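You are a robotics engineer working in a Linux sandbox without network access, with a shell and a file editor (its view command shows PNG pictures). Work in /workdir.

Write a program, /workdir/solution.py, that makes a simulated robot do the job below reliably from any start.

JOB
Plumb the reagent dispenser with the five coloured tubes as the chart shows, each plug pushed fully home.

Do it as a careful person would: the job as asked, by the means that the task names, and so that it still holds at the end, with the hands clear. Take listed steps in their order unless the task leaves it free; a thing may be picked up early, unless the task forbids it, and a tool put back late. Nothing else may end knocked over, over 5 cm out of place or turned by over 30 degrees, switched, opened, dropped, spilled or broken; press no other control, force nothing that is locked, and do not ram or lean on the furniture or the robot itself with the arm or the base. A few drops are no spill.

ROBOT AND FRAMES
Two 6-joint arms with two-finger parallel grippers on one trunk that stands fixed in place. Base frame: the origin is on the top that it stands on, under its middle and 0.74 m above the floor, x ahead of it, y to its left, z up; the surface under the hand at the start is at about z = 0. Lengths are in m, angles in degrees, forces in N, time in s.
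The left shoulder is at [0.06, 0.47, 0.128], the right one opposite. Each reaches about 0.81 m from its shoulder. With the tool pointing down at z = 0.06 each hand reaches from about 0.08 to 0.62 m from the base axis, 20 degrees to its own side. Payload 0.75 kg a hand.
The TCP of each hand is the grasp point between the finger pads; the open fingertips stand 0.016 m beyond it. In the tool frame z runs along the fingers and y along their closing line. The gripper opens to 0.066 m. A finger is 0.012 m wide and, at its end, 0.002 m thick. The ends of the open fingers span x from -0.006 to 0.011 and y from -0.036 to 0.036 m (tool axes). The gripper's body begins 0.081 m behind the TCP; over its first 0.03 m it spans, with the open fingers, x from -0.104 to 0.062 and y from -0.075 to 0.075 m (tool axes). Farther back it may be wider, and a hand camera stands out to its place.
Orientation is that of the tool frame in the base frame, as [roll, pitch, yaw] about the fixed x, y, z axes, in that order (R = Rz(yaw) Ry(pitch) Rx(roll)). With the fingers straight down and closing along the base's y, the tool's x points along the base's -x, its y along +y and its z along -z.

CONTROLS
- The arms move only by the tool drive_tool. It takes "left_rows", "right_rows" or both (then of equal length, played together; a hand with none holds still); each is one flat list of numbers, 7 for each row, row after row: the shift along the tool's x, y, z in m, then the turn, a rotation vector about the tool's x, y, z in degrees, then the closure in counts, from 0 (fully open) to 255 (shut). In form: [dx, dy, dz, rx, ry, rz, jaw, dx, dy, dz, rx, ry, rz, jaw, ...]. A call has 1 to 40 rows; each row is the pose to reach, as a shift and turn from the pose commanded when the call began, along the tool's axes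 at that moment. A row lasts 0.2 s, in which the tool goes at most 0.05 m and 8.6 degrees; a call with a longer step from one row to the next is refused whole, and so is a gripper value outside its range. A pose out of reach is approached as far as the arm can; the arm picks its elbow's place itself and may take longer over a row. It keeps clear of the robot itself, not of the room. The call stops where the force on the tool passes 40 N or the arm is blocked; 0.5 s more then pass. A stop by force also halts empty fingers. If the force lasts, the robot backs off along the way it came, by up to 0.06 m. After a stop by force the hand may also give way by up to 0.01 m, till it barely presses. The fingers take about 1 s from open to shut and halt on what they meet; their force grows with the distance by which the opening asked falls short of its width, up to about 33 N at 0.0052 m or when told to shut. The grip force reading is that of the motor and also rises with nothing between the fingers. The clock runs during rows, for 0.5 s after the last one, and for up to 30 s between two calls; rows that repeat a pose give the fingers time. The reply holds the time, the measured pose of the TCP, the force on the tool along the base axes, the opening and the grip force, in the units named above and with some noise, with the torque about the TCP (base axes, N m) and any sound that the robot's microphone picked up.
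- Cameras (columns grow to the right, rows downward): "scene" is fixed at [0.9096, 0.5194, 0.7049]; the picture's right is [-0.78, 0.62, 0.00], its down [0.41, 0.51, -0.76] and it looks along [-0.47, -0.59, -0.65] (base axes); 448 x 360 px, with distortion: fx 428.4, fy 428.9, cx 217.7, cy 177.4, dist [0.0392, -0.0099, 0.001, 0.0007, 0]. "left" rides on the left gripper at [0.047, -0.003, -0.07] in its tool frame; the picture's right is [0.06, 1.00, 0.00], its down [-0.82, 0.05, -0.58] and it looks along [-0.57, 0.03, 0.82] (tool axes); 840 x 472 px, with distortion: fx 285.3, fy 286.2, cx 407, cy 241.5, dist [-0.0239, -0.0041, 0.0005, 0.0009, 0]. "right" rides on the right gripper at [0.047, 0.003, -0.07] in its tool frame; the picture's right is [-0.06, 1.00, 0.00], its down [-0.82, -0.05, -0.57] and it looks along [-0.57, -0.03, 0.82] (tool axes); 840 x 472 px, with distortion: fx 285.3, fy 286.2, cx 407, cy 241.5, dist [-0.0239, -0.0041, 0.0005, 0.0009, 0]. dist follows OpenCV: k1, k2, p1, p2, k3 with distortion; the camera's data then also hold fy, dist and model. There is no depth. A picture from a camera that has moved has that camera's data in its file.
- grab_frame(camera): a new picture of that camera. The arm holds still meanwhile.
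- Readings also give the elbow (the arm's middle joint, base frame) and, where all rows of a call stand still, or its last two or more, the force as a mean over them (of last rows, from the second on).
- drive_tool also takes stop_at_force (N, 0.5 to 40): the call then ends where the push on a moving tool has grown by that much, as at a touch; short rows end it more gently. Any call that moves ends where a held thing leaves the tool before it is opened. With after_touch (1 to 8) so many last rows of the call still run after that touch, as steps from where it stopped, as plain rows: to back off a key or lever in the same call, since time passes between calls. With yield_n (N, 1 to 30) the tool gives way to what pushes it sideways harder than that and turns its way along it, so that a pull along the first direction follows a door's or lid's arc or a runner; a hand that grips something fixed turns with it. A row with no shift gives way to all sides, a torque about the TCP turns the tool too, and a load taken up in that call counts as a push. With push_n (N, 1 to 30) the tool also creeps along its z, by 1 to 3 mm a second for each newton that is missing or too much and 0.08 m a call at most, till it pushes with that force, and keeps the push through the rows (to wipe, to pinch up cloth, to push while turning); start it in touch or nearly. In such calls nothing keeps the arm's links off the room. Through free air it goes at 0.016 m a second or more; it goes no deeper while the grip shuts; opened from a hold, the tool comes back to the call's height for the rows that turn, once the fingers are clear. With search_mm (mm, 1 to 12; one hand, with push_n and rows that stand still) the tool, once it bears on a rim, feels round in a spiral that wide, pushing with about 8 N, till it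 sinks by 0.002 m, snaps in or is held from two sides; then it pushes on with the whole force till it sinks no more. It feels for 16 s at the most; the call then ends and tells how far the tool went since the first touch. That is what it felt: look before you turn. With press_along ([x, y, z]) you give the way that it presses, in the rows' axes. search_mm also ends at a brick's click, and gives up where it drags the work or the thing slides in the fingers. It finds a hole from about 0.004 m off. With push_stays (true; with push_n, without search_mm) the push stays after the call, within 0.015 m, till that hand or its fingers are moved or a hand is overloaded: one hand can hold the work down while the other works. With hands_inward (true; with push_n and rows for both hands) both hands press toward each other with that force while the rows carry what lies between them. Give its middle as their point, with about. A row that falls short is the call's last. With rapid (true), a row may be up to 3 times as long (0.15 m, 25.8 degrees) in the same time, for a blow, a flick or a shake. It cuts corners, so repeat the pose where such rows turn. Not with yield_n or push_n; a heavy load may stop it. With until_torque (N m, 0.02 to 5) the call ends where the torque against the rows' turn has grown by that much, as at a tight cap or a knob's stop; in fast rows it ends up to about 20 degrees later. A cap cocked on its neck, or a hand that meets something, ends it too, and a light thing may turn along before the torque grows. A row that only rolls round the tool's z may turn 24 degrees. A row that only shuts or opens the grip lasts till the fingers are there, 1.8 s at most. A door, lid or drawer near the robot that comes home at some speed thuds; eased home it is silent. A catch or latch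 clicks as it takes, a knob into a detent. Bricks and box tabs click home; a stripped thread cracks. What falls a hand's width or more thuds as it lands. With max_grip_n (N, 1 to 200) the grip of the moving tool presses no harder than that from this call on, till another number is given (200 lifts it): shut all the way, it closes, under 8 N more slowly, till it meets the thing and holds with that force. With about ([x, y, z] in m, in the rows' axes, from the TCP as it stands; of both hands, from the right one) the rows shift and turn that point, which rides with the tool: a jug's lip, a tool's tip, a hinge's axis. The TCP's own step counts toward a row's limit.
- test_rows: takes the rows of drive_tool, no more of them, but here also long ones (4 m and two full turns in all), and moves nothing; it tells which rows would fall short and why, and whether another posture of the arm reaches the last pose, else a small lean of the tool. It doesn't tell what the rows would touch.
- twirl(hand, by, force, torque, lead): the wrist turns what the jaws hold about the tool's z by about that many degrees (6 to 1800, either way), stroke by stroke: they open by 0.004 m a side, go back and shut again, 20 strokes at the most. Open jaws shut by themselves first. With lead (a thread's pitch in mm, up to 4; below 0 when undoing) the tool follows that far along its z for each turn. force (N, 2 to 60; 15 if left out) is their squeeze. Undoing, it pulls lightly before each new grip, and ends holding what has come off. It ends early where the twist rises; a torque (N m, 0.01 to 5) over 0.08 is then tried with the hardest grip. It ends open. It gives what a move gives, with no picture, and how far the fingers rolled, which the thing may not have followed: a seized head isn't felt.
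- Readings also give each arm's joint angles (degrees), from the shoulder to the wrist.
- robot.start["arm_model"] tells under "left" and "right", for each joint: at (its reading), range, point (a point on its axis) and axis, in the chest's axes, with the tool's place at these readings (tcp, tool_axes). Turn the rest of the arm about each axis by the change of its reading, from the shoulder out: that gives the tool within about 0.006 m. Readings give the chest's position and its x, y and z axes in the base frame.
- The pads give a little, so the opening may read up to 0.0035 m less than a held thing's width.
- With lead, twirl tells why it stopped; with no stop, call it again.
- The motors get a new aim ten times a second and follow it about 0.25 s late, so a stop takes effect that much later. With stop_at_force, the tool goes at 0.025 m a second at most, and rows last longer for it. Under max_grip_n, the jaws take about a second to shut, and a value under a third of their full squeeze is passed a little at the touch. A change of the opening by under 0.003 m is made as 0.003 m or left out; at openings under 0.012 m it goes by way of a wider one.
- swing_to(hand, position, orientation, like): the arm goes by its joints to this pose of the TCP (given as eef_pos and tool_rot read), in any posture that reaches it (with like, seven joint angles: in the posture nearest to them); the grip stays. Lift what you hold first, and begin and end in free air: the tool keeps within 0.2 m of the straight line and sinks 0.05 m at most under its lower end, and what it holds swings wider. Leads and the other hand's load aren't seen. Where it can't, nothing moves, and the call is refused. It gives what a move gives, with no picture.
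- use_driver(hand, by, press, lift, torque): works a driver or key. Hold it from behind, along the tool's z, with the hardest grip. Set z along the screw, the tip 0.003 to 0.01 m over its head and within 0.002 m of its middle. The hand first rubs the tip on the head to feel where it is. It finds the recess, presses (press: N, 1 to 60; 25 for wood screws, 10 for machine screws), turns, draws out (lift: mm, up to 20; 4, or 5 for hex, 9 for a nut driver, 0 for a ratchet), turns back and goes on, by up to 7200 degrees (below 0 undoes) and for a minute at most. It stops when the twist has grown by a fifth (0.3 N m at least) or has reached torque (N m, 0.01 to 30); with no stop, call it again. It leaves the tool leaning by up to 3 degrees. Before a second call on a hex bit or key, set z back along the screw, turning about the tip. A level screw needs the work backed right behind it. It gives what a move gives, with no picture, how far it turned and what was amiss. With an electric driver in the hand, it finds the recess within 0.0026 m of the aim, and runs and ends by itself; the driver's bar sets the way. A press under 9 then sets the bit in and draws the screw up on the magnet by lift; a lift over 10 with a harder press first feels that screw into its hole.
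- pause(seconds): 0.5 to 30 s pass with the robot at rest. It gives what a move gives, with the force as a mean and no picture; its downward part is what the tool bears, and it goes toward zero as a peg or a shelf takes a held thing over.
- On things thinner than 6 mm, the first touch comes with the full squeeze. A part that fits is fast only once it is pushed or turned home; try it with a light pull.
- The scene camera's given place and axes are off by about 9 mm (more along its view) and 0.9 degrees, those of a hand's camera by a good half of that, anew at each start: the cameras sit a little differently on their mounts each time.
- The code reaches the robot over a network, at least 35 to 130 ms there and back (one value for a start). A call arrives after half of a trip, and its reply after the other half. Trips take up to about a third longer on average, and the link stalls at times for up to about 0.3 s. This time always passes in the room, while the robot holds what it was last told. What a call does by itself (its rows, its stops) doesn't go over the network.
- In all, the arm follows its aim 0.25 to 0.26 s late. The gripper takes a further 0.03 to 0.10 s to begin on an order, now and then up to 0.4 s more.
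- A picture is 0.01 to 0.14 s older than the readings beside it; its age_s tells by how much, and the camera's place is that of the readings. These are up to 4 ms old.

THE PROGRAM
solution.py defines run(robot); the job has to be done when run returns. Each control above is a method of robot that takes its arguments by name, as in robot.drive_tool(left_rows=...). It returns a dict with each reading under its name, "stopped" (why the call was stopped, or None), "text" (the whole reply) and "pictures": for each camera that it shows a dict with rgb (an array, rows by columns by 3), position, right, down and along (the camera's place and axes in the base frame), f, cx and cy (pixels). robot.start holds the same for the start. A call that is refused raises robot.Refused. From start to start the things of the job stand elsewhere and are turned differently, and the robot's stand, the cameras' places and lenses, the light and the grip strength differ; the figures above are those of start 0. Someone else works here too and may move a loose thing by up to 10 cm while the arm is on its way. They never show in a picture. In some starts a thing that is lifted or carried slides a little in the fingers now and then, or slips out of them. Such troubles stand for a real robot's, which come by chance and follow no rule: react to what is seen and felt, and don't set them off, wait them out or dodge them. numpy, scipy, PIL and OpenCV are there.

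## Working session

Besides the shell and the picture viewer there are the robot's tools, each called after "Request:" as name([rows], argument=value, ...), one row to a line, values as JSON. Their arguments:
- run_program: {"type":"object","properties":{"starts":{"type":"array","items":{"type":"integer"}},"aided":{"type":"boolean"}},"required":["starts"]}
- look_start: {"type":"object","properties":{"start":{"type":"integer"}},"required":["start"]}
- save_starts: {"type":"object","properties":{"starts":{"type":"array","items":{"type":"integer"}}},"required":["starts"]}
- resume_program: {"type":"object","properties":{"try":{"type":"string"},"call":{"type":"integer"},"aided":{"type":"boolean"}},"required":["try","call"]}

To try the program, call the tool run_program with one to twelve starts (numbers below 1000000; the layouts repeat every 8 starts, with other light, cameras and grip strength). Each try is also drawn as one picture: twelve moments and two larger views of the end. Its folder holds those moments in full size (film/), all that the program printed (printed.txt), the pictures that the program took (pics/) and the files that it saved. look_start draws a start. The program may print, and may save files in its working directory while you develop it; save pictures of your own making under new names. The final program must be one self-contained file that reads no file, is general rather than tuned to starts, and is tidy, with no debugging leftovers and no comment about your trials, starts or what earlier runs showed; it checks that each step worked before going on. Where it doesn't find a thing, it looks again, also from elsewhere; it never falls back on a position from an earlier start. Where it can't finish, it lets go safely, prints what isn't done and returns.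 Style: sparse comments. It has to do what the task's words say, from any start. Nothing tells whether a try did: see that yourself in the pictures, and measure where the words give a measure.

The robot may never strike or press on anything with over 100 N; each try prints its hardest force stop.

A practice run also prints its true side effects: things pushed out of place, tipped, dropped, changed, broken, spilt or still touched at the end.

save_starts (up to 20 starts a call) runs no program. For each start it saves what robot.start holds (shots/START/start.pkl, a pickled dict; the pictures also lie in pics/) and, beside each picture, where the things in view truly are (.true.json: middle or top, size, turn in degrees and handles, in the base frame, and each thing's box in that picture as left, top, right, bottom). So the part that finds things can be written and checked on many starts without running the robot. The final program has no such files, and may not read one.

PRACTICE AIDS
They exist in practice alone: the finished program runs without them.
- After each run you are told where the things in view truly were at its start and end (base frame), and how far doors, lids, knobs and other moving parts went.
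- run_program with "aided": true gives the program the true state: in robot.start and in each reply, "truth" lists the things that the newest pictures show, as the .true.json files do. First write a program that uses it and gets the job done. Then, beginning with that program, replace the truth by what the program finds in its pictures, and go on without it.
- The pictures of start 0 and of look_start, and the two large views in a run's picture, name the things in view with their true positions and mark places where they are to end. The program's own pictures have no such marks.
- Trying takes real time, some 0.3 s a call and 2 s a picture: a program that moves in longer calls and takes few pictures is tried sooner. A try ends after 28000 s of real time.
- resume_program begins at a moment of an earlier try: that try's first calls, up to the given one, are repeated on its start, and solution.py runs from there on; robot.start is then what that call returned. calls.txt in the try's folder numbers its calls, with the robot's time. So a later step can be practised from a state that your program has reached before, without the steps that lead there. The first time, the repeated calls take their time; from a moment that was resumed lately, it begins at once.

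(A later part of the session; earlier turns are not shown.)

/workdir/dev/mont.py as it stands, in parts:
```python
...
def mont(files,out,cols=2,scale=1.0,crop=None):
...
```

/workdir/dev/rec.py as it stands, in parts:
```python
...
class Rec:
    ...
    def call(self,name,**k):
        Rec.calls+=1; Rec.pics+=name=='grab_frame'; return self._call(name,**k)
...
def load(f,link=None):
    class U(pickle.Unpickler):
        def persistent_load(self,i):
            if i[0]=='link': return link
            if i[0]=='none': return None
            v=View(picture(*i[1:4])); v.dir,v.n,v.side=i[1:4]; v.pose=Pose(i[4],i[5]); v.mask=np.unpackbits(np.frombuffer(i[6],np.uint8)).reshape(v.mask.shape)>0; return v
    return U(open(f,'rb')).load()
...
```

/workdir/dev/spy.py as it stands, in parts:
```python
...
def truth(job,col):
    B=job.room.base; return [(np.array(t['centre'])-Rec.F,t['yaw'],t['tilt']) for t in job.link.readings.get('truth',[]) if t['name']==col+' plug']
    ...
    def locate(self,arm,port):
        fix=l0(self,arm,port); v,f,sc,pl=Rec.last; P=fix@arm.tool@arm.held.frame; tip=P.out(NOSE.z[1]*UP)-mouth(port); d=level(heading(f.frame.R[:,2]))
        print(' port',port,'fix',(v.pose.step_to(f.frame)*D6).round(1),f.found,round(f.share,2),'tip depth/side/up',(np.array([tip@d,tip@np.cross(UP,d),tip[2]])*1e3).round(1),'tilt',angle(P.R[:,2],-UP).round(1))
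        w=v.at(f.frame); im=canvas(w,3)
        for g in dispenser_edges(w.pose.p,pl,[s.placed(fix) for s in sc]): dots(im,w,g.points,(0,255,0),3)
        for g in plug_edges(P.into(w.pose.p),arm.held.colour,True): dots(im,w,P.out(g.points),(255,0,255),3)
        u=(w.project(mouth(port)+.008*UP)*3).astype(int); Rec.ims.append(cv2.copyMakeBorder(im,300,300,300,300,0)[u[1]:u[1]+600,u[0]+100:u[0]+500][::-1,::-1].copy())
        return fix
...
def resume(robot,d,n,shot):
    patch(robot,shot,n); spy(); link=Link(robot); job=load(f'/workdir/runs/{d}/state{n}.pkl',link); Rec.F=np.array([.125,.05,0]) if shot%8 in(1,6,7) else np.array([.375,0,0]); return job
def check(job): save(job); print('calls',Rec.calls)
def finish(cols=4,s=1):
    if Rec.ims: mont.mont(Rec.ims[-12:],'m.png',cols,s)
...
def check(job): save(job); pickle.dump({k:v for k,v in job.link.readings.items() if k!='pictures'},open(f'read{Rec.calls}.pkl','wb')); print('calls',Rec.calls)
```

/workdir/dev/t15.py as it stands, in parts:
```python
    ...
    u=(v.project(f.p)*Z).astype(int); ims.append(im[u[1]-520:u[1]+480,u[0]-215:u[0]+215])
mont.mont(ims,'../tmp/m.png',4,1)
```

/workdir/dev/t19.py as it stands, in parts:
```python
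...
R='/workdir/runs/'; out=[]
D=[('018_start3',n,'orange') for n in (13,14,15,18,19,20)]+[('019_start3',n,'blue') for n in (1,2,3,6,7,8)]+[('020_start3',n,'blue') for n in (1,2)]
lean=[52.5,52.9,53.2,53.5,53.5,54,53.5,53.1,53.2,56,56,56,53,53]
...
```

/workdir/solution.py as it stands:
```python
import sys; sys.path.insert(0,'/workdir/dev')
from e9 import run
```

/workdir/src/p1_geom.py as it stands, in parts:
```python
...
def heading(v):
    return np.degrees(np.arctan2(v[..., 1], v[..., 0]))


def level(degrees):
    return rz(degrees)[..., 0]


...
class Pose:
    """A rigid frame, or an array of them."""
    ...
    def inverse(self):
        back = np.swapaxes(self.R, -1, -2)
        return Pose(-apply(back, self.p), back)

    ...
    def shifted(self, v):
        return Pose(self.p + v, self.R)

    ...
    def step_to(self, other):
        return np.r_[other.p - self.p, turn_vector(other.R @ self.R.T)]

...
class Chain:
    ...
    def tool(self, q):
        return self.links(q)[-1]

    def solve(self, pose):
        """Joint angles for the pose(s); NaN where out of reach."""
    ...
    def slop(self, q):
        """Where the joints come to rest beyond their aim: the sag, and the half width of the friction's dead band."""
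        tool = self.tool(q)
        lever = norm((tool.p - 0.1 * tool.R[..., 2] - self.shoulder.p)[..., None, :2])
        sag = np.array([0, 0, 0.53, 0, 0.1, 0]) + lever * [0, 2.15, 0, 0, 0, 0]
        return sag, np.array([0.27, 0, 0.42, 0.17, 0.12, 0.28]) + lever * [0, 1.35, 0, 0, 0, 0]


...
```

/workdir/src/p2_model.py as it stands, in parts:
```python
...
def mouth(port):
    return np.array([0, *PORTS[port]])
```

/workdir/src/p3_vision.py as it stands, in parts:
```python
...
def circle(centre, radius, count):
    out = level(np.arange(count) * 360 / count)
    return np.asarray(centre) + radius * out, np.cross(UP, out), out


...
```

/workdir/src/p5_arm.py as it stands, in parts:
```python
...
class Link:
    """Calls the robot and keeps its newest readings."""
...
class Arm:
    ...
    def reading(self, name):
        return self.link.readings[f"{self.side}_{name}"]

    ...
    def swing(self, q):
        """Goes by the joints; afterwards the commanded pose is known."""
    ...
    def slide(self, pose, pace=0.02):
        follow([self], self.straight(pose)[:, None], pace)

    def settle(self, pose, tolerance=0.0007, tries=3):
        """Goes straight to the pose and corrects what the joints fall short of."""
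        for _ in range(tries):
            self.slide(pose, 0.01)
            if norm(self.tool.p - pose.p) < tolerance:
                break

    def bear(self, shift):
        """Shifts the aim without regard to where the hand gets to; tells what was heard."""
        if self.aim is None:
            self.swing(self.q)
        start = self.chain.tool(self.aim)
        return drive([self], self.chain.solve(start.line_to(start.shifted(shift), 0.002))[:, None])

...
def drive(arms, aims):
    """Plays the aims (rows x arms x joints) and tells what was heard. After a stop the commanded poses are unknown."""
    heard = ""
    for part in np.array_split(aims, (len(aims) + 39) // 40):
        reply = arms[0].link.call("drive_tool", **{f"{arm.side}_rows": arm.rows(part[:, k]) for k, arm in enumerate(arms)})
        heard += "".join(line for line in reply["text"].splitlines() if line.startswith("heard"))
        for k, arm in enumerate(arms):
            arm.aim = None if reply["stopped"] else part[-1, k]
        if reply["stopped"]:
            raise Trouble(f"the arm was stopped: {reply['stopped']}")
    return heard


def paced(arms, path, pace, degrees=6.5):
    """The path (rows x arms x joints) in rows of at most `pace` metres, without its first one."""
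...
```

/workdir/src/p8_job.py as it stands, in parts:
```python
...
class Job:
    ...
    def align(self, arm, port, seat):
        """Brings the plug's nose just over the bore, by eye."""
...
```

```bash
cd /workdir; head -9 runs/021_start3/printed.txt
```

```text
 held l 1 gap 0.0146 pad [-1.5  0.1 -0.9] lean 50.9 chg [-0.3 -0.1  0.3  0.4  6.6  1. ] 0.83
 port valve 1 fix [-1.5 -0.1 -0.3 -0.1  0.3 -0.2] 53 0.84 tip depth/side/up [-2.3 -2.   5.4] tilt 6.5
 held l 2 gap 0.0146 pad [-1.2  0.  -1. ] lean 52.2 chg [-0.1  0.   0.2  0.2  1.3 -0.1] 0.87
 port valve 1 fix [-1.7  0.3 -0.3 -0.2  0.4 -0.3] 45 0.7 tip depth/side/up [-0.5  0.7  4.4] tilt 1.4
 held l 3 gap 0.0146 pad [-1.2  0.1 -0.9] lean 52.6 chg [-0.  -0.  -0.  -0.2  0.4  0. ] 0.85
 port valve 1 fix [-1.4  0.3 -0.2 -0.1  0.4 -0.2] 45 0.7 tip depth/side/up [-0.7 -0.2  4. ] tilt 0.6
 held l 4 gap 0.0146 pad [-0.9  0.  -1. ] lean 53.2 chg [-0.1  0.   0.2 -0.1  0.6 -0.4] 0.86
 port valve 1 fix [-1.7  0.3 -0.2 -0.1  0.4 -0.2] 45 0.7 tip depth/side/up [-0.2 -0.3  4.3] tilt 0.7
0 0 [([0.3, -0.1, 4.5], -2), ([0.3, -1.0, 2.1], 3), ([0.4, -0.2, 0.6], 5), ([0.5, -0.2, 0.5], 7), ([0.7, -0.3, 0.5], 9)]  [ 0.    -0.072  0.08 ]
```

View /workdir/runs/021_start3/m.png

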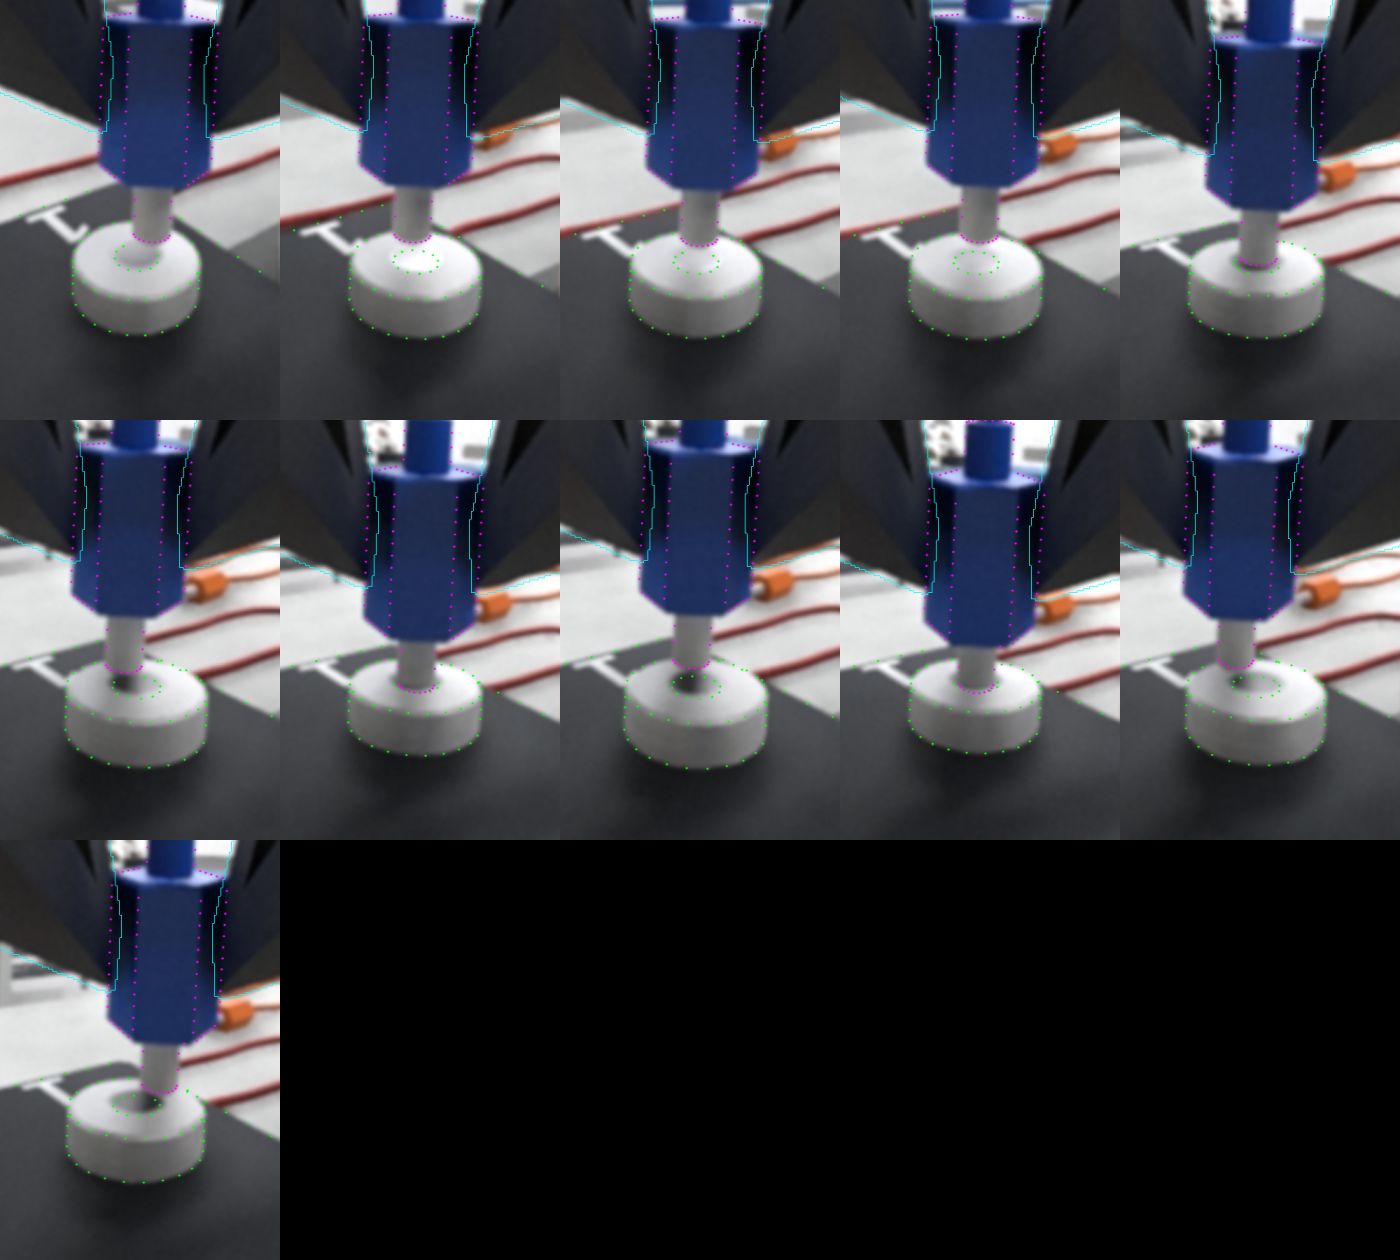

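```bash
cd /workdir; cat >> dev/spy.py <<'E'
def brief(r,a):
    s=a.side; return f"t={r['time']} stop={r['stopped']} F={r[s+'_wrist_force']} w={r[s+'_width']} "+' '.join(l for l in r['text'].split('\n') if not l.startswith(('left','right','chest','time')))
E
cat > dev/e9.py <<'E'
from spy import *
def run(robot):
    job=resume(robot,'020_start3',65,3)
    try:
        a,port=list(job.ports.items())[0]; seat=job.seat
        fix=job.align(a,port,seat); d=level(heading(a.tool.R[:,2])); s=np.cross(UP,d)
        H=fix.inverse()@seat.shifted(HOVER*UP)@a.grasp
        def rep(): 
            P=fix@a.tool@a.held.frame; t=P.out(NOSE.z[1]*UP)-mouth(port); return (np.array([t@d,t@s,t[2]])*1e3).round(1).tolist()
        for od,os_ in ((-1,0),(2,0),(-3,0),(0,2.5),(1,-2)):
            a.settle(H.shifted(.001*(od*d+os_*s-2*UP)),.0006); o=[rep()]; t=job.link.readings['time']
            r=job.link.call('drive_tool',left_rows=[0,0,0,0,0,0,255]*3,push_n=18,search_mm=4,press_along=(-a.tool.R[2]).tolist()); a.aim=None
            print(od,os_,o,rep(),round(r['time']-t,1),brief(r,a),truth(job,'blue')[0])
            a.swing(a.q); print(' after swing',rep()); job.locate(a,port)
            for k in range(6):
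                h=a.bear(.008*UP)
                if h or rep()[2]>0: break
            print(' pull',k,h,rep()); a.slide(H.shifted(.003*UP),.005); job.locate(a,port)
    except Exception: print(traceback.format_exc()[-700:])
    finish(6,.6)
E
```

```text
(no output)
```

Request:
resume_program(try="020_start3", call=65, aided=true)

```text
start 3: the program ran to its end; ended at 225 s after 59 calls; force stops 0; side effects: plumb blue tube a is still touched; plumb blue tube b is still touched; picture: runs/022_start3/film.png
truly, at the start (base frame, m): red tube middle [0.484, -0.176, 0.003]; red plug middle [0.508, -0.055, 0.007], turned -81.0 degrees; red plug middle [0.472, -0.053, 0.007], turned -81.0 degrees; yellow tube middle [0.495, 0.207, 0.003]; yellow plug middle [0.494, 0.086, 0.007], turned -153.0 degrees; yellow plug middle [0.461, 0.099, 0.007], turned -173.0 degrees; blue tube middle [0.544, 0.256, 0.003]; blue plug middle [0.559, 0.169, 0.007], turned -88.0 degrees; blue plug middle [0.523, 0.17, 0.007], turned -88.0 degrees; green tube middle [0.566, 0.011, 0.003]; green plug middle [0.582, -0.072, 0.007], turned -90.0 degrees; green plug middle [0.546, -0.07, 0.007], turned -81.0 degrees; orange tube middle [0.564, -0.338, 0.003]; orange plug middle [0.567, -0.25, 0.007], turned -74.0 degrees; orange plug middle [0.532, -0.256, 0.007], turned -77.0 degrees; tubing chart middle [0.188, 0.148, 0.133], turned 89.0 degrees
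truly, at the end (base frame, m): red tube middle [0.484, -0.176, 0.003]; red plug middle [0.508, -0.055, 0.007], turned -81.0 degrees; red plug middle [0.472, -0.053, 0.007], turned -81.0 degrees; yellow tube middle [0.495, 0.207, 0.003]; yellow plug middle [0.494, 0.086, 0.007], turned -166.0 degrees; yellow plug middle [0.461, 0.099, 0.007], turned -175.0 degrees; blue tube middle [0.407, -0.13, 0.128]; blue plug middle [0.369, -0.068, 0.095], turned 1.0 degrees; blue plug middle [0.376, -0.158, 0.155], turned -24.0 degrees; green tube middle [0.566, 0.011, 0.003]; green plug middle [0.582, -0.072, 0.007], turned -90.0 degrees; green plug middle [0.546, -0.07, 0.007], turned -81.0 degrees; orange tube middle [0.564, -0.338, 0.003]; orange plug middle [0.567, -0.25, 0.007], turned -74.0 degrees; orange plug middle [0.532, -0.256, 0.007], turned -77.0 degrees; rinse bottle middle [0.375, -0.157, 0.064], turned 90.0 degrees
tilt 26.4
 pull 1  [0.6, 1.1, 0.8]
 held l 6 gap 0.0146 pad [-3.2  0.1 -0.3] lean 85.8 chg [-0.4 -0.  -0.1 -0.1  4.9 -0.1] 0.73
 port valve 1 fix [-1.7  0.2 -0.1 -0.   0.5 -0.2] 50 0.75 tip depth/side/up [-12.7   0.7  13.2] tilt 34.1
-3 0 [[-16.0, 0.0, 8.3]] [-15.6, -4.1, -9.0] 19.0 t=162.6 stop=None F=[-3.8, 8.1, 13.8] w=0.0128 the left tool went since the first touch: [-0.0036, -0.0005, -0.0042] (array([-0.01 , -0.067,  0.073]), -3.0, 50)
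 after swing [-15.5, -3.7, -8.8]
 held l 7 gap 0.0128 pad [-3.   0.2  4.3] lean 87.3 chg [ -4.7  -0.   -0.1 -23.4   1.8  -1.5] 0.49
 port valve 1 fix [-1.6 -0.  -0.8 -0.   0.2 -0.1] 21 0.58 tip depth/side/up [-13.3  -3.   -5.1] tilt 32.2
 pull 2  [-16.5, -2.4, 5.6]
 held l 8 gap 0.0128 pad [-4.8 -0.4  2.8] lean 92.7 chg [ 1.2  0.4 -1.5 -0.5  5.4  2.6] 0.57
 port valve 1 fix [-1.7  0.5  0.1 -0.2  0.3 -0.2] 44 0.67 tip depth/side/up [-15.6   2.5  16.8] tilt 41.1
0 2.5 [[-15.6, 3.5, 12.5]] [-15.3, -7.0, -4.6] 18.8 t=190.7 stop=None F=[4.1, -1.6, 6.6] w=0.0128 the left tool went since the first touch: [-0.0084, -0.0043, -0.0015] (array([-0.012, -0.072,  0.071]), -1.0, 52)
 after swing [-15.0, -7.7, -4.6]
 held l 9 gap 0.0128 pad [-6.4 -0.2  1.4] lean 99.7 chg [ 0.5 -0.1 -1.4 -2.2  7.  -1.7] 0.67
 port valve 1 fix [-2.2 -0.  -1.  -0.1 -0.1  0. ] 19 0.66 tip depth/side/up [-18.8  -7.5  -2.8] tilt 46.2
 pull 2  [-20.6, -6.6, 7.3]
 held l 10 gap 0.0128 pad [-7.   0.   0.8] lean 99.9 chg [ 0.5 -0.1 -0.6 -1.1  0.3 -1.3] 0.61
 port valve 1 fix [-1.6  0.4 -0.1 -0.1  0.4 -0.2] 48 0.72 tip depth/side/up [-18.5   0.7  19.7] tilt 48.4
1 -2 [[-17.1, -2.1, 16.0]] [-16.6, -9.2, -4.4] 18.7 t=217.9 stop=stopped in row 3 (left hand): it sank and bears again, or is held from two sides; the commanded pose is now the measured one F=[0.5, 0.7, 1.3] w=0.0128 the left tool went since the first touch: [-0.0066, -0.0009, -0.0033] stopped in row 3 (left hand): it sank and bears again, or is held from two sides; the commanded pose is now the measured one (array([-0.01 , -0.074,  0.07 ]), 1.0, 52)
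 after swing [-16.6, -9.2, -4.4]
 held l 11 gap 0.0128 pad [-7.7 -0.3 -0. ] lean 102.8 chg [ 0.3  0.2 -0.8  1.3  2.9  1.8] 0.67
 port valve 1 fix [-2.  -0.3 -0.9 -0.2  0.1  0.2] 18 0.72 tip depth/side/up [-18.5  -6.9  -3.8] tilt 49.3
 pull 2  [-20.5, -6.6, 6.9]
 held l 12 gap 0.0128 pad [-7.8 -0.1 -0.2] lean 103.1 chg [ 0.1 -0.2 -0.2 -0.5  0.3 -1.2] 0.63
 port valve 1 fix [-1.6  0.3  0.2 -0.   0.5 -0.2] 49 0.73 tip depth/side/up [-20.1  -0.2  22.6] tilt 51.5
```

```bash
cd /workdir; tail -n +9 runs/022_start3/printed.txt | cut -c1-420 | head -24
```

```text
 pull 2  [0.2, 1.0, 5.7]
 held l 4 gap 0.0146 pad [-2.7  0.1 -0.5] lean 56.1 chg [ 0.2 -0.  -0.5  0.1  1.5 -0.1] 0.71
 port valve 1 fix [-1.8  0.3  0.1 -0.1  0.5 -0.2] 47 0.71 tip depth/side/up [-3.7  0.3  7. ] tilt 4.6
2 0 [[-1.6, 0.1, 2.8]] [11.8, -0.2, -5.6] 7.4 t=135.9 stop=stopped in row 3 (left hand): it sank and bears again, or is held from two sides; the commanded pose is now the measured one F=[3.0, -3.1, -0.4] w=0.0146 the left tool went since the first touch: [0.0067, -0.0056, -0.0059] stopped in row 3 (left hand): it sank and bears again, or is held from two sides; the commanded pose is now the measured one (array([ 0.00
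 after swing [12.0, -0.3, -5.1]
 held l 5 gap 0.0146 pad [-3.2  0.1 -0.4] lean 80.8 chg [-1.  -0.  -1.1 -0.3 24.8 -0.5] 0.76
 port valve 1 fix [-1.9  0.1 -0.1  0.1  0.6 -0.2] 34 0.57 tip depth/side/up [ 2.8 -0.3 -1.8] tilt 26.4
 pull 1  [0.6, 1.1, 0.8]
 held l 6 gap 0.0146 pad [-3.2  0.1 -0.3] lean 85.8 chg [-0.4 -0.  -0.1 -0.1  4.9 -0.1] 0.73
 port valve 1 fix [-1.7  0.2 -0.1 -0.   0.5 -0.2] 50 0.75 tip depth/side/up [-12.7   0.7  13.2] tilt 34.1
-3 0 [[-16.0, 0.0, 8.3]] [-15.6, -4.1, -9.0] 19.0 t=162.6 stop=None F=[-3.8, 8.1, 13.8] w=0.0128 the left tool went since the first touch: [-0.0036, -0.0005, -0.0042] (array([-0.01 , -0.067,  0.073]), -3.0, 50)
 after swing [-15.5, -3.7, -8.8]
 held l 7 gap 0.0128 pad [-3.   0.2  4.3] lean 87.3 chg [ -4.7  -0.   -0.1 -23.4   1.8  -1.5] 0.49
 port valve 1 fix [-1.6 -0.  -0.8 -0.   0.2 -0.1] 21 0.58 tip depth/side/up [-13.3  -3.   -5.1] tilt 32.2
 pull 2  [-16.5, -2.4, 5.6]
 held l 8 gap 0.0128 pad [-4.8 -0.4  2.8] lean 92.7 chg [ 1.2  0.4 -1.5 -0.5  5.4  2.6] 0.57
 port valve 1 fix [-1.7  0.5  0.1 -0.2  0.3 -0.2] 44 0.67 tip depth/side/up [-15.6   2.5  16.8] tilt 41.1
0 2.5 [[-15.6, 3.5, 12.5]] [-15.3, -7.0, -4.6] 18.8 t=190.7 stop=None F=[4.1, -1.6, 6.6] w=0.0128 the left tool went since the first touch: [-0.0084, -0.0043, -0.0015] (array([-0.012, -0.072,  0.071]), -1.0, 52)
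 after swing [-15.0, -7.7, -4.6]
 held l 9 gap 0.0128 pad [-6.4 -0.2  1.4] lean 99.7 chg [ 0.5 -0.1 -1.4 -2.2  7.  -1.7] 0.67
 port valve 1 fix [-2.2 -0.  -1.  -0.1 -0.1  0. ] 19 0.66 tip depth/side/up [-18.8  -7.5  -2.8] tilt 46.2
 pull 2  [-20.6, -6.6, 7.3]
 held l 10 gap 0.0128 pad [-7.   0.   0.8] lean 99.9 chg [ 0.5 -0.1 -0.6 -1.1  0.3 -1.3] 0.61
 port valve 1 fix [-1.6  0.4 -0.1 -0.1  0.4 -0.2] 48 0.72 tip depth/side/up [-18.5   0.7  19.7] tilt 48.4
```

```bash
cd /workdir; head -8 runs/022_start3/printed.txt | cut -c1-700
```

```text
 held l 1 gap 0.0146 pad [-1.5  0.1 -0.9] lean 50.6 chg [-0.3 -0.1  0.3  0.4  6.3  1.1] 0.85
 port valve 1 fix [-1.6  0.1 -0.5 -0.1  0.3 -0.1] 52 0.85 tip depth/side/up [-3.3 -1.1  4.2] tilt 6.4
 held l 2 gap 0.0146 pad [-1.1  0.1 -1. ] lean 51.7 chg [-0.1 -0.   0.3  0.3  1.1 -0.2] 0.86
 port valve 1 fix [-1.6  0.1 -0.3 -0.1  0.3 -0.3] 45 0.7 tip depth/side/up [ 0.  -0.3  4.8] tilt 1.0
-1 0 [[-0.8, -0.8, 3.1]] [4.6, -0.6, -5.1] 4.7 t=119.9 stop=stopped in row 3 (left hand): it sank and bears again, or is held from two sides; the commanded pose is now the measured one F=[0.7, 0.1, -0.7] w=0.0146 the left tool went since the first touch: [0.0018, -0.0015, -0.0058] stopped in row 3 (left hand): it sank and bears again, or is held from two sides; the commanded pose is now the measured one (array([ 0.002, -0.073,  0.075]), -40.0, 7)
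 after swing [4.5, -0.5, -5.1]
 held l 3 gap 0.0146 pad [-2.2  0.  -0.6] lean 54.6 chg [ 0.2  0.  -1.2 -0.3  2.8  0.4] 0.6
 port valve 1 fix [-1.3  0.3  0.  -0.1  0.8 -0.4] 38 0.67 tip depth/side/up [ 2.4 -0.2 -4.9] tilt 0.9
```

```bash
cd /workdir; cat > dev/e9.py <<'E'
from spy import *
def run(robot):
    job=resume(robot,'020_start3',65,3); log=[]
    try:
        a,port=list(job.ports.items())[0]; seat=job.seat
        fix=job.align(a,port,seat); d=level(heading(a.tool.R[:,2])); s=np.cross(UP,d)
        H=fix.inverse()@seat.shifted(HOVER*UP)@a.grasp
        def rep(): 
            log.append((a.aim,a.q,a.reading('wrist_force'),a.reading('moment')))
            P=fix@a.tool@a.held.frame; t=P.out(NOSE.z[1]*UP)-mouth(port); return (np.array([t@d,t@s,t[2]])*1e3).round(1).tolist(),a.reading('wrist_force')
        def hold(q): return drive([a],np.array([q,q,q])[:,None])
        a.settle(H.shifted(-.0015*d-.002*UP),.0005); print(rep())
        for k in range(9):
            h=a.bear(-.0035*UP-.001*d); h+=hold(a.aim); print(k,*rep(),h)
            if h: break
        print(truth(job,'blue')[0]); check(job)
        if h:
            q0=a.q-a.chain.slop(a.q)[0]; hold(q0); print(rep())
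            for j,m in enumerate((1.5,1.2,1.5,4,2,4)):
                for sg in (1,-1):
                    hold(q0+sg*m*np.eye(6)[j]); rep()
            hold(q0)
        pickle.dump((log,a.nominal),open('log.pkl','wb')); job.locate(a,port)
    except Exception: print(traceback.format_exc()[-700:])
    finish(6,.6)
E
```

```text
(no output)
```

Request:
resume_program(try="020_start3", call=65, aided=true)

```text
start 3: the program ran to its end; ended at 135 s after 30 calls; force stops 0; side effects: plumb blue tube a is still touched; plumb blue tube b is still touched; picture: runs/023_start3/film.png
truly, at the start (base frame, m): red tube middle [0.484, -0.176, 0.003]; red plug middle [0.508, -0.055, 0.007], turned -81.0 degrees; red plug middle [0.472, -0.053, 0.007], turned -81.0 degrees; yellow tube middle [0.495, 0.207, 0.003]; yellow plug middle [0.494, 0.086, 0.007], turned -153.0 degrees; yellow plug middle [0.461, 0.099, 0.007], turned -173.0 degrees; blue tube middle [0.544, 0.256, 0.003]; blue plug middle [0.559, 0.169, 0.007], turned -88.0 degrees; blue plug middle [0.523, 0.17, 0.007], turned -88.0 degrees; green tube middle [0.566, 0.011, 0.003]; green plug middle [0.582, -0.072, 0.007], turned -90.0 degrees; green plug middle [0.546, -0.07, 0.007], turned -81.0 degrees; orange tube middle [0.564, -0.338, 0.003]; orange plug middle [0.567, -0.25, 0.007], turned -74.0 degrees; orange plug middle [0.532, -0.256, 0.007], turned -77.0 degrees; tubing chart middle [0.188, 0.148, 0.133], turned 89.0 degrees
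truly, at the end (base frame, m): red tube middle [0.484, -0.176, 0.003]; red plug middle [0.508, -0.055, 0.007], turned -81.0 degrees; red plug middle [0.472, -0.053, 0.007], turned -81.0 degrees; yellow tube middle [0.495, 0.207, 0.003]; yellow plug middle [0.494, 0.086, 0.007], turned -166.0 degrees; yellow plug middle [0.461, 0.099, 0.007], turned -175.0 degrees; blue tube middle [0.411, -0.104, 0.155]; blue plug middle [0.372, -0.069, 0.08], turned -40.0 degrees; blue plug middle [0.376, -0.157, 0.154], turned -22.0 degrees; green tube middle [0.566, 0.011, 0.003]; green plug middle [0.582, -0.072, 0.007], turned -90.0 degrees; green plug middle [0.546, -0.07, 0.007], turned -81.0 degrees; orange tube middle [0.564, -0.338, 0.003]; orange plug middle [0.567, -0.25, 0.007], turned -74.0 degrees; orange plug middle [0.532, -0.256, 0.007], turned -77.0 degrees; rinse bottle middle [0.375, -0.157, 0.064], turned 90.0 degrees
 held l 1 gap 0.0146 pad [-1.4  0.1 -0.9] lean 50.8 chg [-0.3 -0.1  0.3  0.4  6.4  1.1] 0.86
 port valve 1 fix [-1.6  0.2 -0.5 -0.1  0.3 -0.2] 52 0.81 tip depth/side/up [-2.6 -1.8  5.7] tilt 6.5
 held l 2 gap 0.0146 pad [-1.2  0.1 -1. ] lean 51.9 chg [-0.1  0.   0.2  0.3  1.2  0. ] 0.9
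 port valve 1 fix [-1.4  0.4 -0.1 -0.2  0.4 -0.3] 47 0.73 tip depth/side/up [ 0.1 -0.2  4.5] tilt 1.1
([-2.0, 0.4, 1.6], [3.9, -6.5, -1.9])
0 [-2.6, 0.6, 1.0] [3.5, -6.8, -1.7] 
1 [-2.6, 0.5, 1.0] [3.5, -6.7, 0.1] 
2 [-2.7, 0.4, 1.0] [4.5, -7.0, 1.3] 
3 [-2.9, 0.3, 0.9] [3.8, -7.2, 2.1] 
4 [-3.0, 0.4, 1.0] [4.1, -4.5, 4.3] 
5 [-3.1, 0.4, 1.1] [3.2, -6.9, 4.1] 
6 [-3.1, 0.4, 1.1] [4.3, -5.9, 6.5] 
7 [-3.3, 0.6, 1.0] [4.2, -5.3, 7.9] 
8 [-3.3, 0.6, 1.0] [3.5, -4.6, 8.5] 
(array([-0.003, -0.069,  0.08 ]), -40.0, 2)
calls 94
 held l 3 gap 0.0146 pad [-1.5  0.  -0.7] lean 52.1 chg [ 0.   0.  -0.4 -0.3  0.2  0.2] 0.81
 port valve 1 fix [-1.3  0.2  0.  -0.1  0.6 -0.4] 44 0.81 tip depth/side/up [-3.7  0.6  1. ] tilt 2.6
```

```bash
cd /workdir/dev; cat > t20.py <<'E'
from spy import *
log,ch=pickle.load(open('../runs/023_start3/log.pkl','rb'))
def jac(ch,q):
    t=ch.tool(q); return np.array([t.step_to(ch.tool(q+1e-3*e)) for e in np.eye(6)]).T/np.radians(1e-3)
D=np.array([a-q for a,q,_,_ in log]); T=np.array([-jac(ch,q).T@np.r_[F,M] for a,q,F,M in log])
print(log[0][1]); print(D.round(2)); print(T.round(2))
for j in range(6): print(j,np.polyfit(np.radians(D[:,j]),T[:,j],1))
E
python t20.py
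```

```text
[ 67.1871  31.1173  86.329  -59.6041  24.2803  68.165 ]
[[ 0.31 -1.92 -0.39  0.4   0.24 -0.69]
 [ 0.35 -1.72 -0.14 -0.41  0.08  0.42]
 [ 0.38 -1.5  -0.05 -0.14  0.15  0.3 ]
 [ 0.37 -1.25 -0.05  0.55  0.19 -0.38]
 [ 0.4  -1.    0.06  0.53  0.2  -0.2 ]
 [ 0.38 -0.8   0.27  0.51 -0.02 -0.09]
 [ 0.43 -0.53  0.31  0.79  0.07 -0.27]
 [ 0.45 -0.29  0.39  1.1   0.05 -0.54]
 [ 0.51 -0.    0.36  1.52  0.15 -0.86]
 [ 0.53  0.21  0.65  0.91 -0.03 -0.3 ]]
[[ 0.19 -0.95  1.13  0.18  0.53  0.01]
 [-0.11 -0.85  1.23  0.21  0.59  0.04]
 [-0.1   0.24  1.92  0.32  0.64  0.05]
 [ 0.35  1.09  2.68  0.44  0.64  0.01]
 [-0.09  1.59  3.    0.52  0.74  0.05]
 [ 0.9   2.86  3.28  0.62  0.29  0.05]
 [-0.34  2.79  3.68  0.62  0.76  0.07]
 [ 0.55  4.27  4.56  0.82  0.47  0.08]
 [ 0.69  5.13  5.01  0.87  0.35  0.05]
 [ 0.48  5.47  5.02  0.92  0.33  0.1 ]]
0 [123.0465  -0.6324]
1 [182.4757   4.9651]
2 [252.8128   2.5314]
3 [23.1485  0.3184]
4 [55.594   0.4309]
5 [0.0471 0.0496]
```

```bash
cd /workdir; cat > dev/e10.py <<'E'
from spy import *
def run(robot):
    link=Link(robot); a=Arm(link,'left'); log=[]; a.jaw=255
    def hold(q):
        drive([a],np.concatenate([paced([a],np.array([a.aim,q])[:,None],.02),np.array([q,q,q])[:,None]])); log.append((a.aim,a.q,a.reading('wrist_force'),a.reading('moment')))
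    a.swing(a.chain.solve(Pose([.4,.42,.3],ry(170)))); R=ry(170)
    a.slide(Pose([.4,.42,.05],R))
    for k in range(14):
        a.bear(-.006*UP)
        if a.reading('wrist_force')[2]>16: break
    print(a.tool.p,a.reading('wrist_force')); q0=a.aim
    for j,m in enumerate((2.5,1.2,2,7,4,3)):
        for sg in (.5,1,-.5,-1): hold(q0+sg*m*np.eye(6)[j])
    hold(q0); a.slide(Pose([.4,.42,.1],R))
    pickle.dump((log,a.nominal),open('log.pkl','wb'))
E
sed -i 's/e9/e10/' solution.py
```

```text
(no output)
```

Request:
run_program(starts=[3,8], aided=true)

```text
start 3: the program crashed; ended at 22 s after 15 calls; force stops 1, the hardest at 40 N; side effects: none; picture: runs/024_start3/film.png
truly, at the start (base frame, m): red tube middle [0.484, -0.176, 0.003]; red plug middle [0.508, -0.055, 0.007], turned -81.0 degrees; red plug middle [0.472, -0.053, 0.007], turned -81.0 degrees; yellow tube middle [0.495, 0.207, 0.003]; yellow plug middle [0.494, 0.086, 0.007], turned -153.0 degrees; yellow plug middle [0.461, 0.099, 0.007], turned -173.0 degrees; blue tube middle [0.544, 0.256, 0.003]; blue plug middle [0.559, 0.169, 0.007], turned -88.0 degrees; blue plug middle [0.523, 0.17, 0.007], turned -88.0 degrees; green tube middle [0.566, 0.011, 0.003]; green plug middle [0.582, -0.072, 0.007], turned -90.0 degrees; green plug middle [0.546, -0.07, 0.007], turned -81.0 degrees; orange tube middle [0.564, -0.338, 0.003]; orange plug middle [0.567, -0.25, 0.007], turned -74.0 degrees; orange plug middle [0.532, -0.256, 0.007], turned -77.0 degrees; tubing chart middle [0.188, 0.148, 0.133], turned 89.0 degrees
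truly, at the end (base frame, m): red tube middle [0.484, -0.176, 0.003]; red plug middle [0.508, -0.055, 0.007], turned -81.0 degrees; red plug middle [0.472, -0.053, 0.007], turned -81.0 degrees; yellow tube middle [0.495, 0.207, 0.003]; yellow plug middle [0.494, 0.086, 0.007], turned -153.0 degrees; yellow plug middle [0.461, 0.099, 0.007], turned -173.0 degrees; blue tube middle [0.544, 0.256, 0.003]; blue plug middle [0.559, 0.169, 0.007], turned -88.0 degrees; blue plug middle [0.523, 0.17, 0.007], turned -88.0 degrees; green tube middle [0.566, 0.011, 0.003]; green plug middle [0.582, -0.072, 0.007], turned -90.0 degrees; green plug middle [0.546, -0.07, 0.007], turned -81.0 degrees; orange tube middle [0.564, -0.338, 0.003]; orange plug middle [0.567, -0.25, 0.007], turned -74.0 degrees; orange plug middle [0.532, -0.256, 0.007], turned -77.0 degrees; rinse bottle middle [0.375, -0.157, 0.064], turned 90.0 degrees
[0.4006 0.4207 0.0173] [-11.4, 0.5, 30.2]
Traceback (most recent call last):
  File "/workdir/dev/e10.py", line 13, in run
    for sg in (.5,1,-.5,-1): hold(q0+sg*m*np.eye(6)[j])
                             ~~~~^^^^^^^^^^^^^^^^^^^^^^
  File "/workdir/dev/e10.py", line 5, in hold
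    drive([a],np.concatenate([paced([a],np.array([a.aim,q])[:,None],.02),np.array([q,q,q])[:,None]])); log.append((a.aim,a.q,a.reading('wrist_force'),a.reading('moment')))
    ~~~~~^^^^^^^^^^^^^^^^^^^^^^^^^^^^^^^^^^^^^^^^^^^^^^^^^^^^^^^^^^^^^^^^^^^^^^^^^^^^^^^^^^^^^^^^^^^^
  File "/workdir/src/p5_arm.py", line 172, in drive
    raise Trouble(f"the arm was stopped: {reply['stopped']}")
core.Trouble: the arm was stopped: stopped in row 3 (left hand): the force on the tool passed its limit at 40 N (the readings are from after the stop); the commanded pose is now the measured one

start 8: the program crashed; ended at 21 s after 15 calls; force stops 1, the hardest at 40 N; side effects: none; picture: runs/024_start8/film.png
truly, at the start (base frame, m): red tube middle [0.557, -0.225, 0.005]; red plug middle [0.486, -0.119, 0.008], turned -143.0 degrees; red plug middle [0.468, -0.147, 0.007], turned 134.0 degrees; yellow tube middle [0.462, 0.119, 0.003]; yellow plug middle [0.506, 0.009, 0.007], turned -62.0 degrees; yellow plug middle [0.471, 0.001, 0.007], turned -86.0 degrees; blue tube middle [0.563, 0.24, 0.003]; blue plug middle [0.581, 0.153, 0.007], turned -86.0 degrees; blue plug middle [0.545, 0.153, 0.007], turned -86.0 degrees; green tube middle [0.56, 0.034, 0.003]; green plug middle [0.587, -0.046, 0.007], turned -82.0 degrees; green plug middle [0.551, -0.049, 0.007], turned -72.0 degrees; orange tube middle [0.555, -0.241, 0.006]; orange plug middle [0.6, -0.163, 0.008], turned 153.0 degrees; orange plug middle [0.566, -0.154, 0.008], turned 158.0 degrees; rinse bottle middle [0.375, -0.157, 0.064], turned 90.0 degrees
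truly, at the end (base frame, m): red tube middle [0.557, -0.225, 0.005]; red plug middle [0.486, -0.119, 0.008], turned -143.0 degrees; red plug middle [0.468, -0.147, 0.007], turned 134.0 degrees; yellow tube middle [0.462, 0.119, 0.003]; yellow plug middle [0.506, 0.009, 0.007], turned -62.0 degrees; yellow plug middle [0.471, 0.001, 0.007], turned -86.0 degrees; blue tube middle [0.563, 0.24, 0.003]; blue plug middle [0.581, 0.153, 0.007], turned -86.0 degrees; blue plug middle [0.545, 0.153, 0.007], turned -86.0 degrees; green tube middle [0.56, 0.034, 0.003]; green plug middle [0.587, -0.046, 0.007], turned -82.0 degrees; green plug middle [0.551, -0.049, 0.007], turned -72.0 degrees; orange tube middle [0.555, -0.241, 0.006]; orange plug middle [0.6, -0.163, 0.008], turned 153.0 degrees; orange plug middle [0.566, -0.154, 0.008], turned 158.0 degrees; rinse bottle middle [0.375, -0.157, 0.064], turned 90.0 degrees
[0.4    0.4205 0.0172] [-9.7, 2.5, 30.0]
Traceback (most recent call last):
  File "/workdir/dev/e10.py", line 13, in run
    for sg in (.5,1,-.5,-1): hold(q0+sg*m*np.eye(6)[j])
                             ~~~~^^^^^^^^^^^^^^^^^^^^^^
  File "/workdir/dev/e10.py", line 5, in hold
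    drive([a],np.concatenate([paced([a],np.array([a.aim,q])[:,None],.02),np.array([q,q,q])[:,None]])); log.append((a.aim,a.q,a.reading('wrist_force'),a.reading('moment')))
    ~~~~~^^^^^^^^^^^^^^^^^^^^^^^^^^^^^^^^^^^^^^^^^^^^^^^^^^^^^^^^^^^^^^^^^^^^^^^^^^^^^^^^^^^^^^^^^^^^
  File "/workdir/src/p5_arm.py", line 172, in drive
    raise Trouble(f"the arm was stopped: {reply['stopped']}")
core.Trouble: the arm was stopped: stopped in row 3 (left hand): the force on the tool passed its limit at 40 N (the readings are from after the stop); the commanded pose is now the measured one
```

```bash
cd /workdir/dev; cat > t20.py <<'E'
from spy import *
def jac(ch,q):
    t=ch.tool(q); return np.array([t.step_to(ch.tool(q+1e-3*e)) for e in np.eye(6)]).T/np.radians(1e-3)
for f in sorted(glob.glob('../runs/024*/log.pkl')):
    log,ch=pickle.load(open(f,'rb'))
    D=np.array([a-q for a,q,_,_ in log]); T=np.array([-jac(ch,q).T@np.r_[F,M] for a,q,F,M in log]); print(log[0][1])
    for j in range(6): p=np.polyfit(np.radians(D[:,j]),T[:,j],1); print(j,p.round(2),np.ptp(D[:,j]).round(2),np.std(T[:,j]-np.polyval(p,np.radians(D[:,j]))).round(3))
E
python t20.py
```

```text
(no output)
```

```bash
cd /workdir; sed -i 's/range(14)/range(24)/; s/-.006\*UP/-.002*UP/; s/\[2\]>16/[2]>15/; s/(2.5,1.2,2,7,4,3)/(1.5,.6,.7,4,2,3)/; s/\[.4,.42,.05\]/[.4,.42,.03]/' dev/e10.py; sed -i 's/024/025/' dev/t20.py
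```

```text
(no output)
```

Request:
run_program(starts=[3,8], aided=true)

```text
start 3: the program ran to its end; ended at 50 s after 37 calls; force stops 0; side effects: none; picture: runs/025_start3/film.png
truly, at the start (base frame, m): red tube middle [0.484, -0.176, 0.003]; red plug middle [0.508, -0.055, 0.007], turned -81.0 degrees; red plug middle [0.472, -0.053, 0.007], turned -81.0 degrees; yellow tube middle [0.495, 0.207, 0.003]; yellow plug middle [0.494, 0.086, 0.007], turned -153.0 degrees; yellow plug middle [0.461, 0.099, 0.007], turned -173.0 degrees; blue tube middle [0.544, 0.256, 0.003]; blue plug middle [0.559, 0.169, 0.007], turned -88.0 degrees; blue plug middle [0.523, 0.17, 0.007], turned -88.0 degrees; green tube middle [0.566, 0.011, 0.003]; green plug middle [0.582, -0.072, 0.007], turned -90.0 degrees; green plug middle [0.546, -0.07, 0.007], turned -81.0 degrees; orange tube middle [0.564, -0.338, 0.003]; orange plug middle [0.567, -0.25, 0.007], turned -74.0 degrees; orange plug middle [0.532, -0.256, 0.007], turned -77.0 degrees; tubing chart middle [0.188, 0.148, 0.133], turned 89.0 degrees
truly, at the end (base frame, m): red tube middle [0.484, -0.176, 0.003]; red plug middle [0.508, -0.055, 0.007], turned -81.0 degrees; red plug middle [0.472, -0.053, 0.007], turned -81.0 degrees; yellow tube middle [0.495, 0.207, 0.003]; yellow plug middle [0.494, 0.086, 0.007], turned -153.0 degrees; yellow plug middle [0.461, 0.099, 0.007], turned -173.0 degrees; blue tube middle [0.544, 0.256, 0.003]; blue plug middle [0.559, 0.169, 0.007], turned -88.0 degrees; blue plug middle [0.523, 0.17, 0.007], turned -88.0 degrees; green tube middle [0.566, 0.011, 0.003]; green plug middle [0.582, -0.072, 0.007], turned -90.0 degrees; green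 plug middle [0.546, -0.07, 0.007], turned -81.0 degrees; orange tube middle [0.564, -0.338, 0.003]; orange plug middle [0.567, -0.25, 0.007], turned -74.0 degrees; orange plug middle [0.532, -0.256, 0.007], turned -77.0 degrees; rinse bottle middle [0.375, -0.157, 0.064], turned 90.0 degrees
[0.4011 0.4206 0.0174] [-6.0, 0.4, 16.9]

start 8: the program ran to its end; ended at 49 s after 36 calls; force stops 0; side effects: none; picture: runs/025_start8/film.png
truly, at the start (base frame, m): red tube middle [0.557, -0.225, 0.005]; red plug middle [0.486, -0.119, 0.008], turned -143.0 degrees; red plug middle [0.468, -0.147, 0.007], turned 134.0 degrees; yellow tube middle [0.462, 0.119, 0.003]; yellow plug middle [0.506, 0.009, 0.007], turned -62.0 degrees; yellow plug middle [0.471, 0.001, 0.007], turned -86.0 degrees; blue tube middle [0.563, 0.24, 0.003]; blue plug middle [0.581, 0.153, 0.007], turned -86.0 degrees; blue plug middle [0.545, 0.153, 0.007], turned -86.0 degrees; green tube middle [0.56, 0.034, 0.003]; green plug middle [0.587, -0.046, 0.007], turned -82.0 degrees; green plug middle [0.551, -0.049, 0.007], turned -72.0 degrees; orange tube middle [0.555, -0.241, 0.006]; orange plug middle [0.6, -0.163, 0.008], turned 153.0 degrees; orange plug middle [0.566, -0.154, 0.008], turned 158.0 degrees; rinse bottle middle [0.375, -0.157, 0.064], turned 90.0 degrees
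truly, at the end (base frame, m): red tube middle [0.557, -0.225, 0.005]; red plug middle [0.486, -0.119, 0.008], turned -143.0 degrees; red plug middle [0.468, -0.147, 0.007], turned 134.0 degrees; yellow tube middle [0.462, 0.119, 0.003]; yellow plug middle [0.506, 0.009, 0.007], turned -62.0 degrees; yellow plug middle [0.471, 0.001, 0.007], turned -86.0 degrees; blue tube middle [0.563, 0.24, 0.003]; blue plug middle [0.581, 0.153, 0.007], turned -86.0 degrees; blue plug middle [0.545, 0.153, 0.007], turned -86.0 degrees; green tube middle [0.56, 0.034, 0.003]; green plug middle [0.587, -0.046, 0.007], turned -82.0 degrees; green plug middle [0.551, -0.049, 0.007], turned -72.0 degrees; orange tube middle [0.555, -0.241, 0.006]; orange plug middle [0.6, -0.163, 0.008], turned 153.0 degrees; orange plug middle [0.566, -0.154, 0.008], turned 158.0 degrees; rinse bottle middle [0.375, -0.157, 0.064], turned 90.0 degrees
[0.4    0.4208 0.0176] [-6.7, 0.8, 15.1]
```

```bash
cd /workdir/dev; python t20.py
```

```text
[  9.1803   6.1244 127.2299  -2.7779  36.5099  11.3666]
0 [76.61  0.02] 2.77 0.243
1 [138.34   3.79] 1.17 0.681
2 [182.68   2.02] 1.21 0.543
3 [37.93 -0.04] 2.48 0.207
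4 [48.84 -0.48] 2.72 0.453
5 [ 9.48 -0.  ] 1.2 0.075
[  9.2168   5.9601 127.3937  -2.7846  36.6132  11.5064]
0 [82.21  0.05] 2.6 0.303
1 [152.9    3.13] 1.17 0.722
2 [192.53   1.79] 1.05 0.5
3 [41.75 -0.06] 2.34 0.157
4 [49.49 -0.4 ] 3.15 0.348
5 [7.99 0.  ] 1.03 0.068
```

```bash
cd /workdir/dev; cat >> t20.py <<'E'
for j in range(6): print(j,[(round(float(d),2),round(float(t),2)) for d,t in zip(D[4*j:4*j+4,j],T[4*j:4*j+4,j])])
print(np.c_[D[:,1],T[:,1]][np.argsort(D[:,1])].round(2).tolist())
print(np.c_[D[:,4],T[:,4]][np.argsort(D[:,4])].round(2).tolist())
E
python t20.py | tail -8
```

```text
0 [(0.58, 0.65), (1.13, 1.03), (-0.89, -1.28), (-1.47, -1.82)]
1 [(0.72, 4.66), (1.01, 6.33), (0.12, 4.24), (-0.16, 2.6)]
2 [(0.15, 2.94), (0.39, 3.05), (-0.48, 0.41), (-0.66, -1.07)]
3 [(0.92, 0.36), (1.07, 0.71), (-0.65, -0.74), (-1.27, -1.14)]
4 [(0.23, -0.09), (1.1, 0.81), (-1.69, -1.59), (-2.05, -2.22)]
5 [(0.25, 0.05), (0.02, 0.03), (-0.57, -0.12), (-0.41, -0.07)]
[[-0.16, 2.6], [0.12, 4.24], [0.26, 5.23], [0.27, 3.47], [0.27, 4.36], [0.28, 2.07], [0.3, 3.77], [0.32, 4.41], [0.34, 3.16], [0.35, 4.54], [0.38, 4.61], [0.38, 3.67], [0.39, 4.38], [0.42, 4.96], [0.43, 3.63], [0.45, 3.91], [0.46, 4.11], [0.48, 3.82], [0.49, 5.64], [0.49, 3.74], [0.49, 4.13], [0.49, 3.86], [0.5, 5.36], [0.72, 4.66], [1.01, 6.33]]
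[[-2.05, -2.22], [-1.69, -1.59], [-0.81, -1.84], [-0.76, -1.04], [-0.68, -0.68], [-0.66, -0.99], [-0.63, -1.13], [-0.56, -1.09], [-0.56, -0.7], [-0.49, -0.59], [-0.47, -0.42], [-0.45, -0.39], [-0.43, -0.11], [-0.43, -0.5], [-0.43, -1.03], [-0.41, -1.17], [-0.39, -1.01], [-0.27, -0.13], [-0.19, -0.59], [-0.18, -0.7], [-0.14, -0.84], [-0.11, -0.96], [-0.1, -1.06], [0.23, -0.09], [1.1, 0.81]]
```

```bash
cd /workdir; cat > dev/e9.py <<'E'
from spy import *
def run(robot):
    job=resume(robot,'020_start3',65,3); log=[]; rng=np.random.default_rng(0)
    for a in job.arms:
        H=a.tool.shifted(.005*UP)
        for k in range(24):
            T=H.shifted(rng.normal(size=3)*[.002,.001,.0005][k%3]) if k%4 else H.shifted(rng.normal(size=3)*.0015+.003*UP); q0=a.q; a0=a.aim; a.slide(T,.01); log.append((a.side,q0,a.chain.solve(T),a.aim,a.q,a0,a.tool.p-T.p))
    pickle.dump((log,a.nominal),open('log.pkl','wb'))
E
sed -i 's/e10/e9/' solution.py
cat > dev/t21.py <<'E'
from spy import *
log,ch=pickle.load(open(sorted(glob.glob('../runs/*/log.pkl'))[-1],'rb')); ims=[]
for side in SIDES:
    L=[l for l in log if l[0]==side]; print(np.array([l[6] for l in L]).std(0)*1e3,L[0][1].round())
    for j in range(6):
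        im=np.full((260,260,3),255,np.uint8); D=np.array([l[3][j]-l[4][j] for l in L]); c=D.mean()
        cv2.line(im,(130,0),(130,260),(200,)*3); cv2.rectangle(im,(0,0),(259,259),(0,0,0))
        for y in np.arange(-1,1.1,.25): cv2.line(im,(0,int(130-y*120)),(260,int(130-y*120)),(230,)*3)
        for l,d in zip(L,D):
            cv2.circle(im,(int(130+np.clip((l[4][j]-l[1][j])*200,-128,128)),int(130-(d-c)*120)),3,(0,0,255) if l[2][j]>l[1][j] else (255,0,0),-1)
        cv2.putText(im,f'{j} {c:.2f}',(5,20),0,.6,(0,0,0)); ims.append(im)
mont.mont(ims,'../tmp/m.png',6,1)
E
```

```text
(no output)
```

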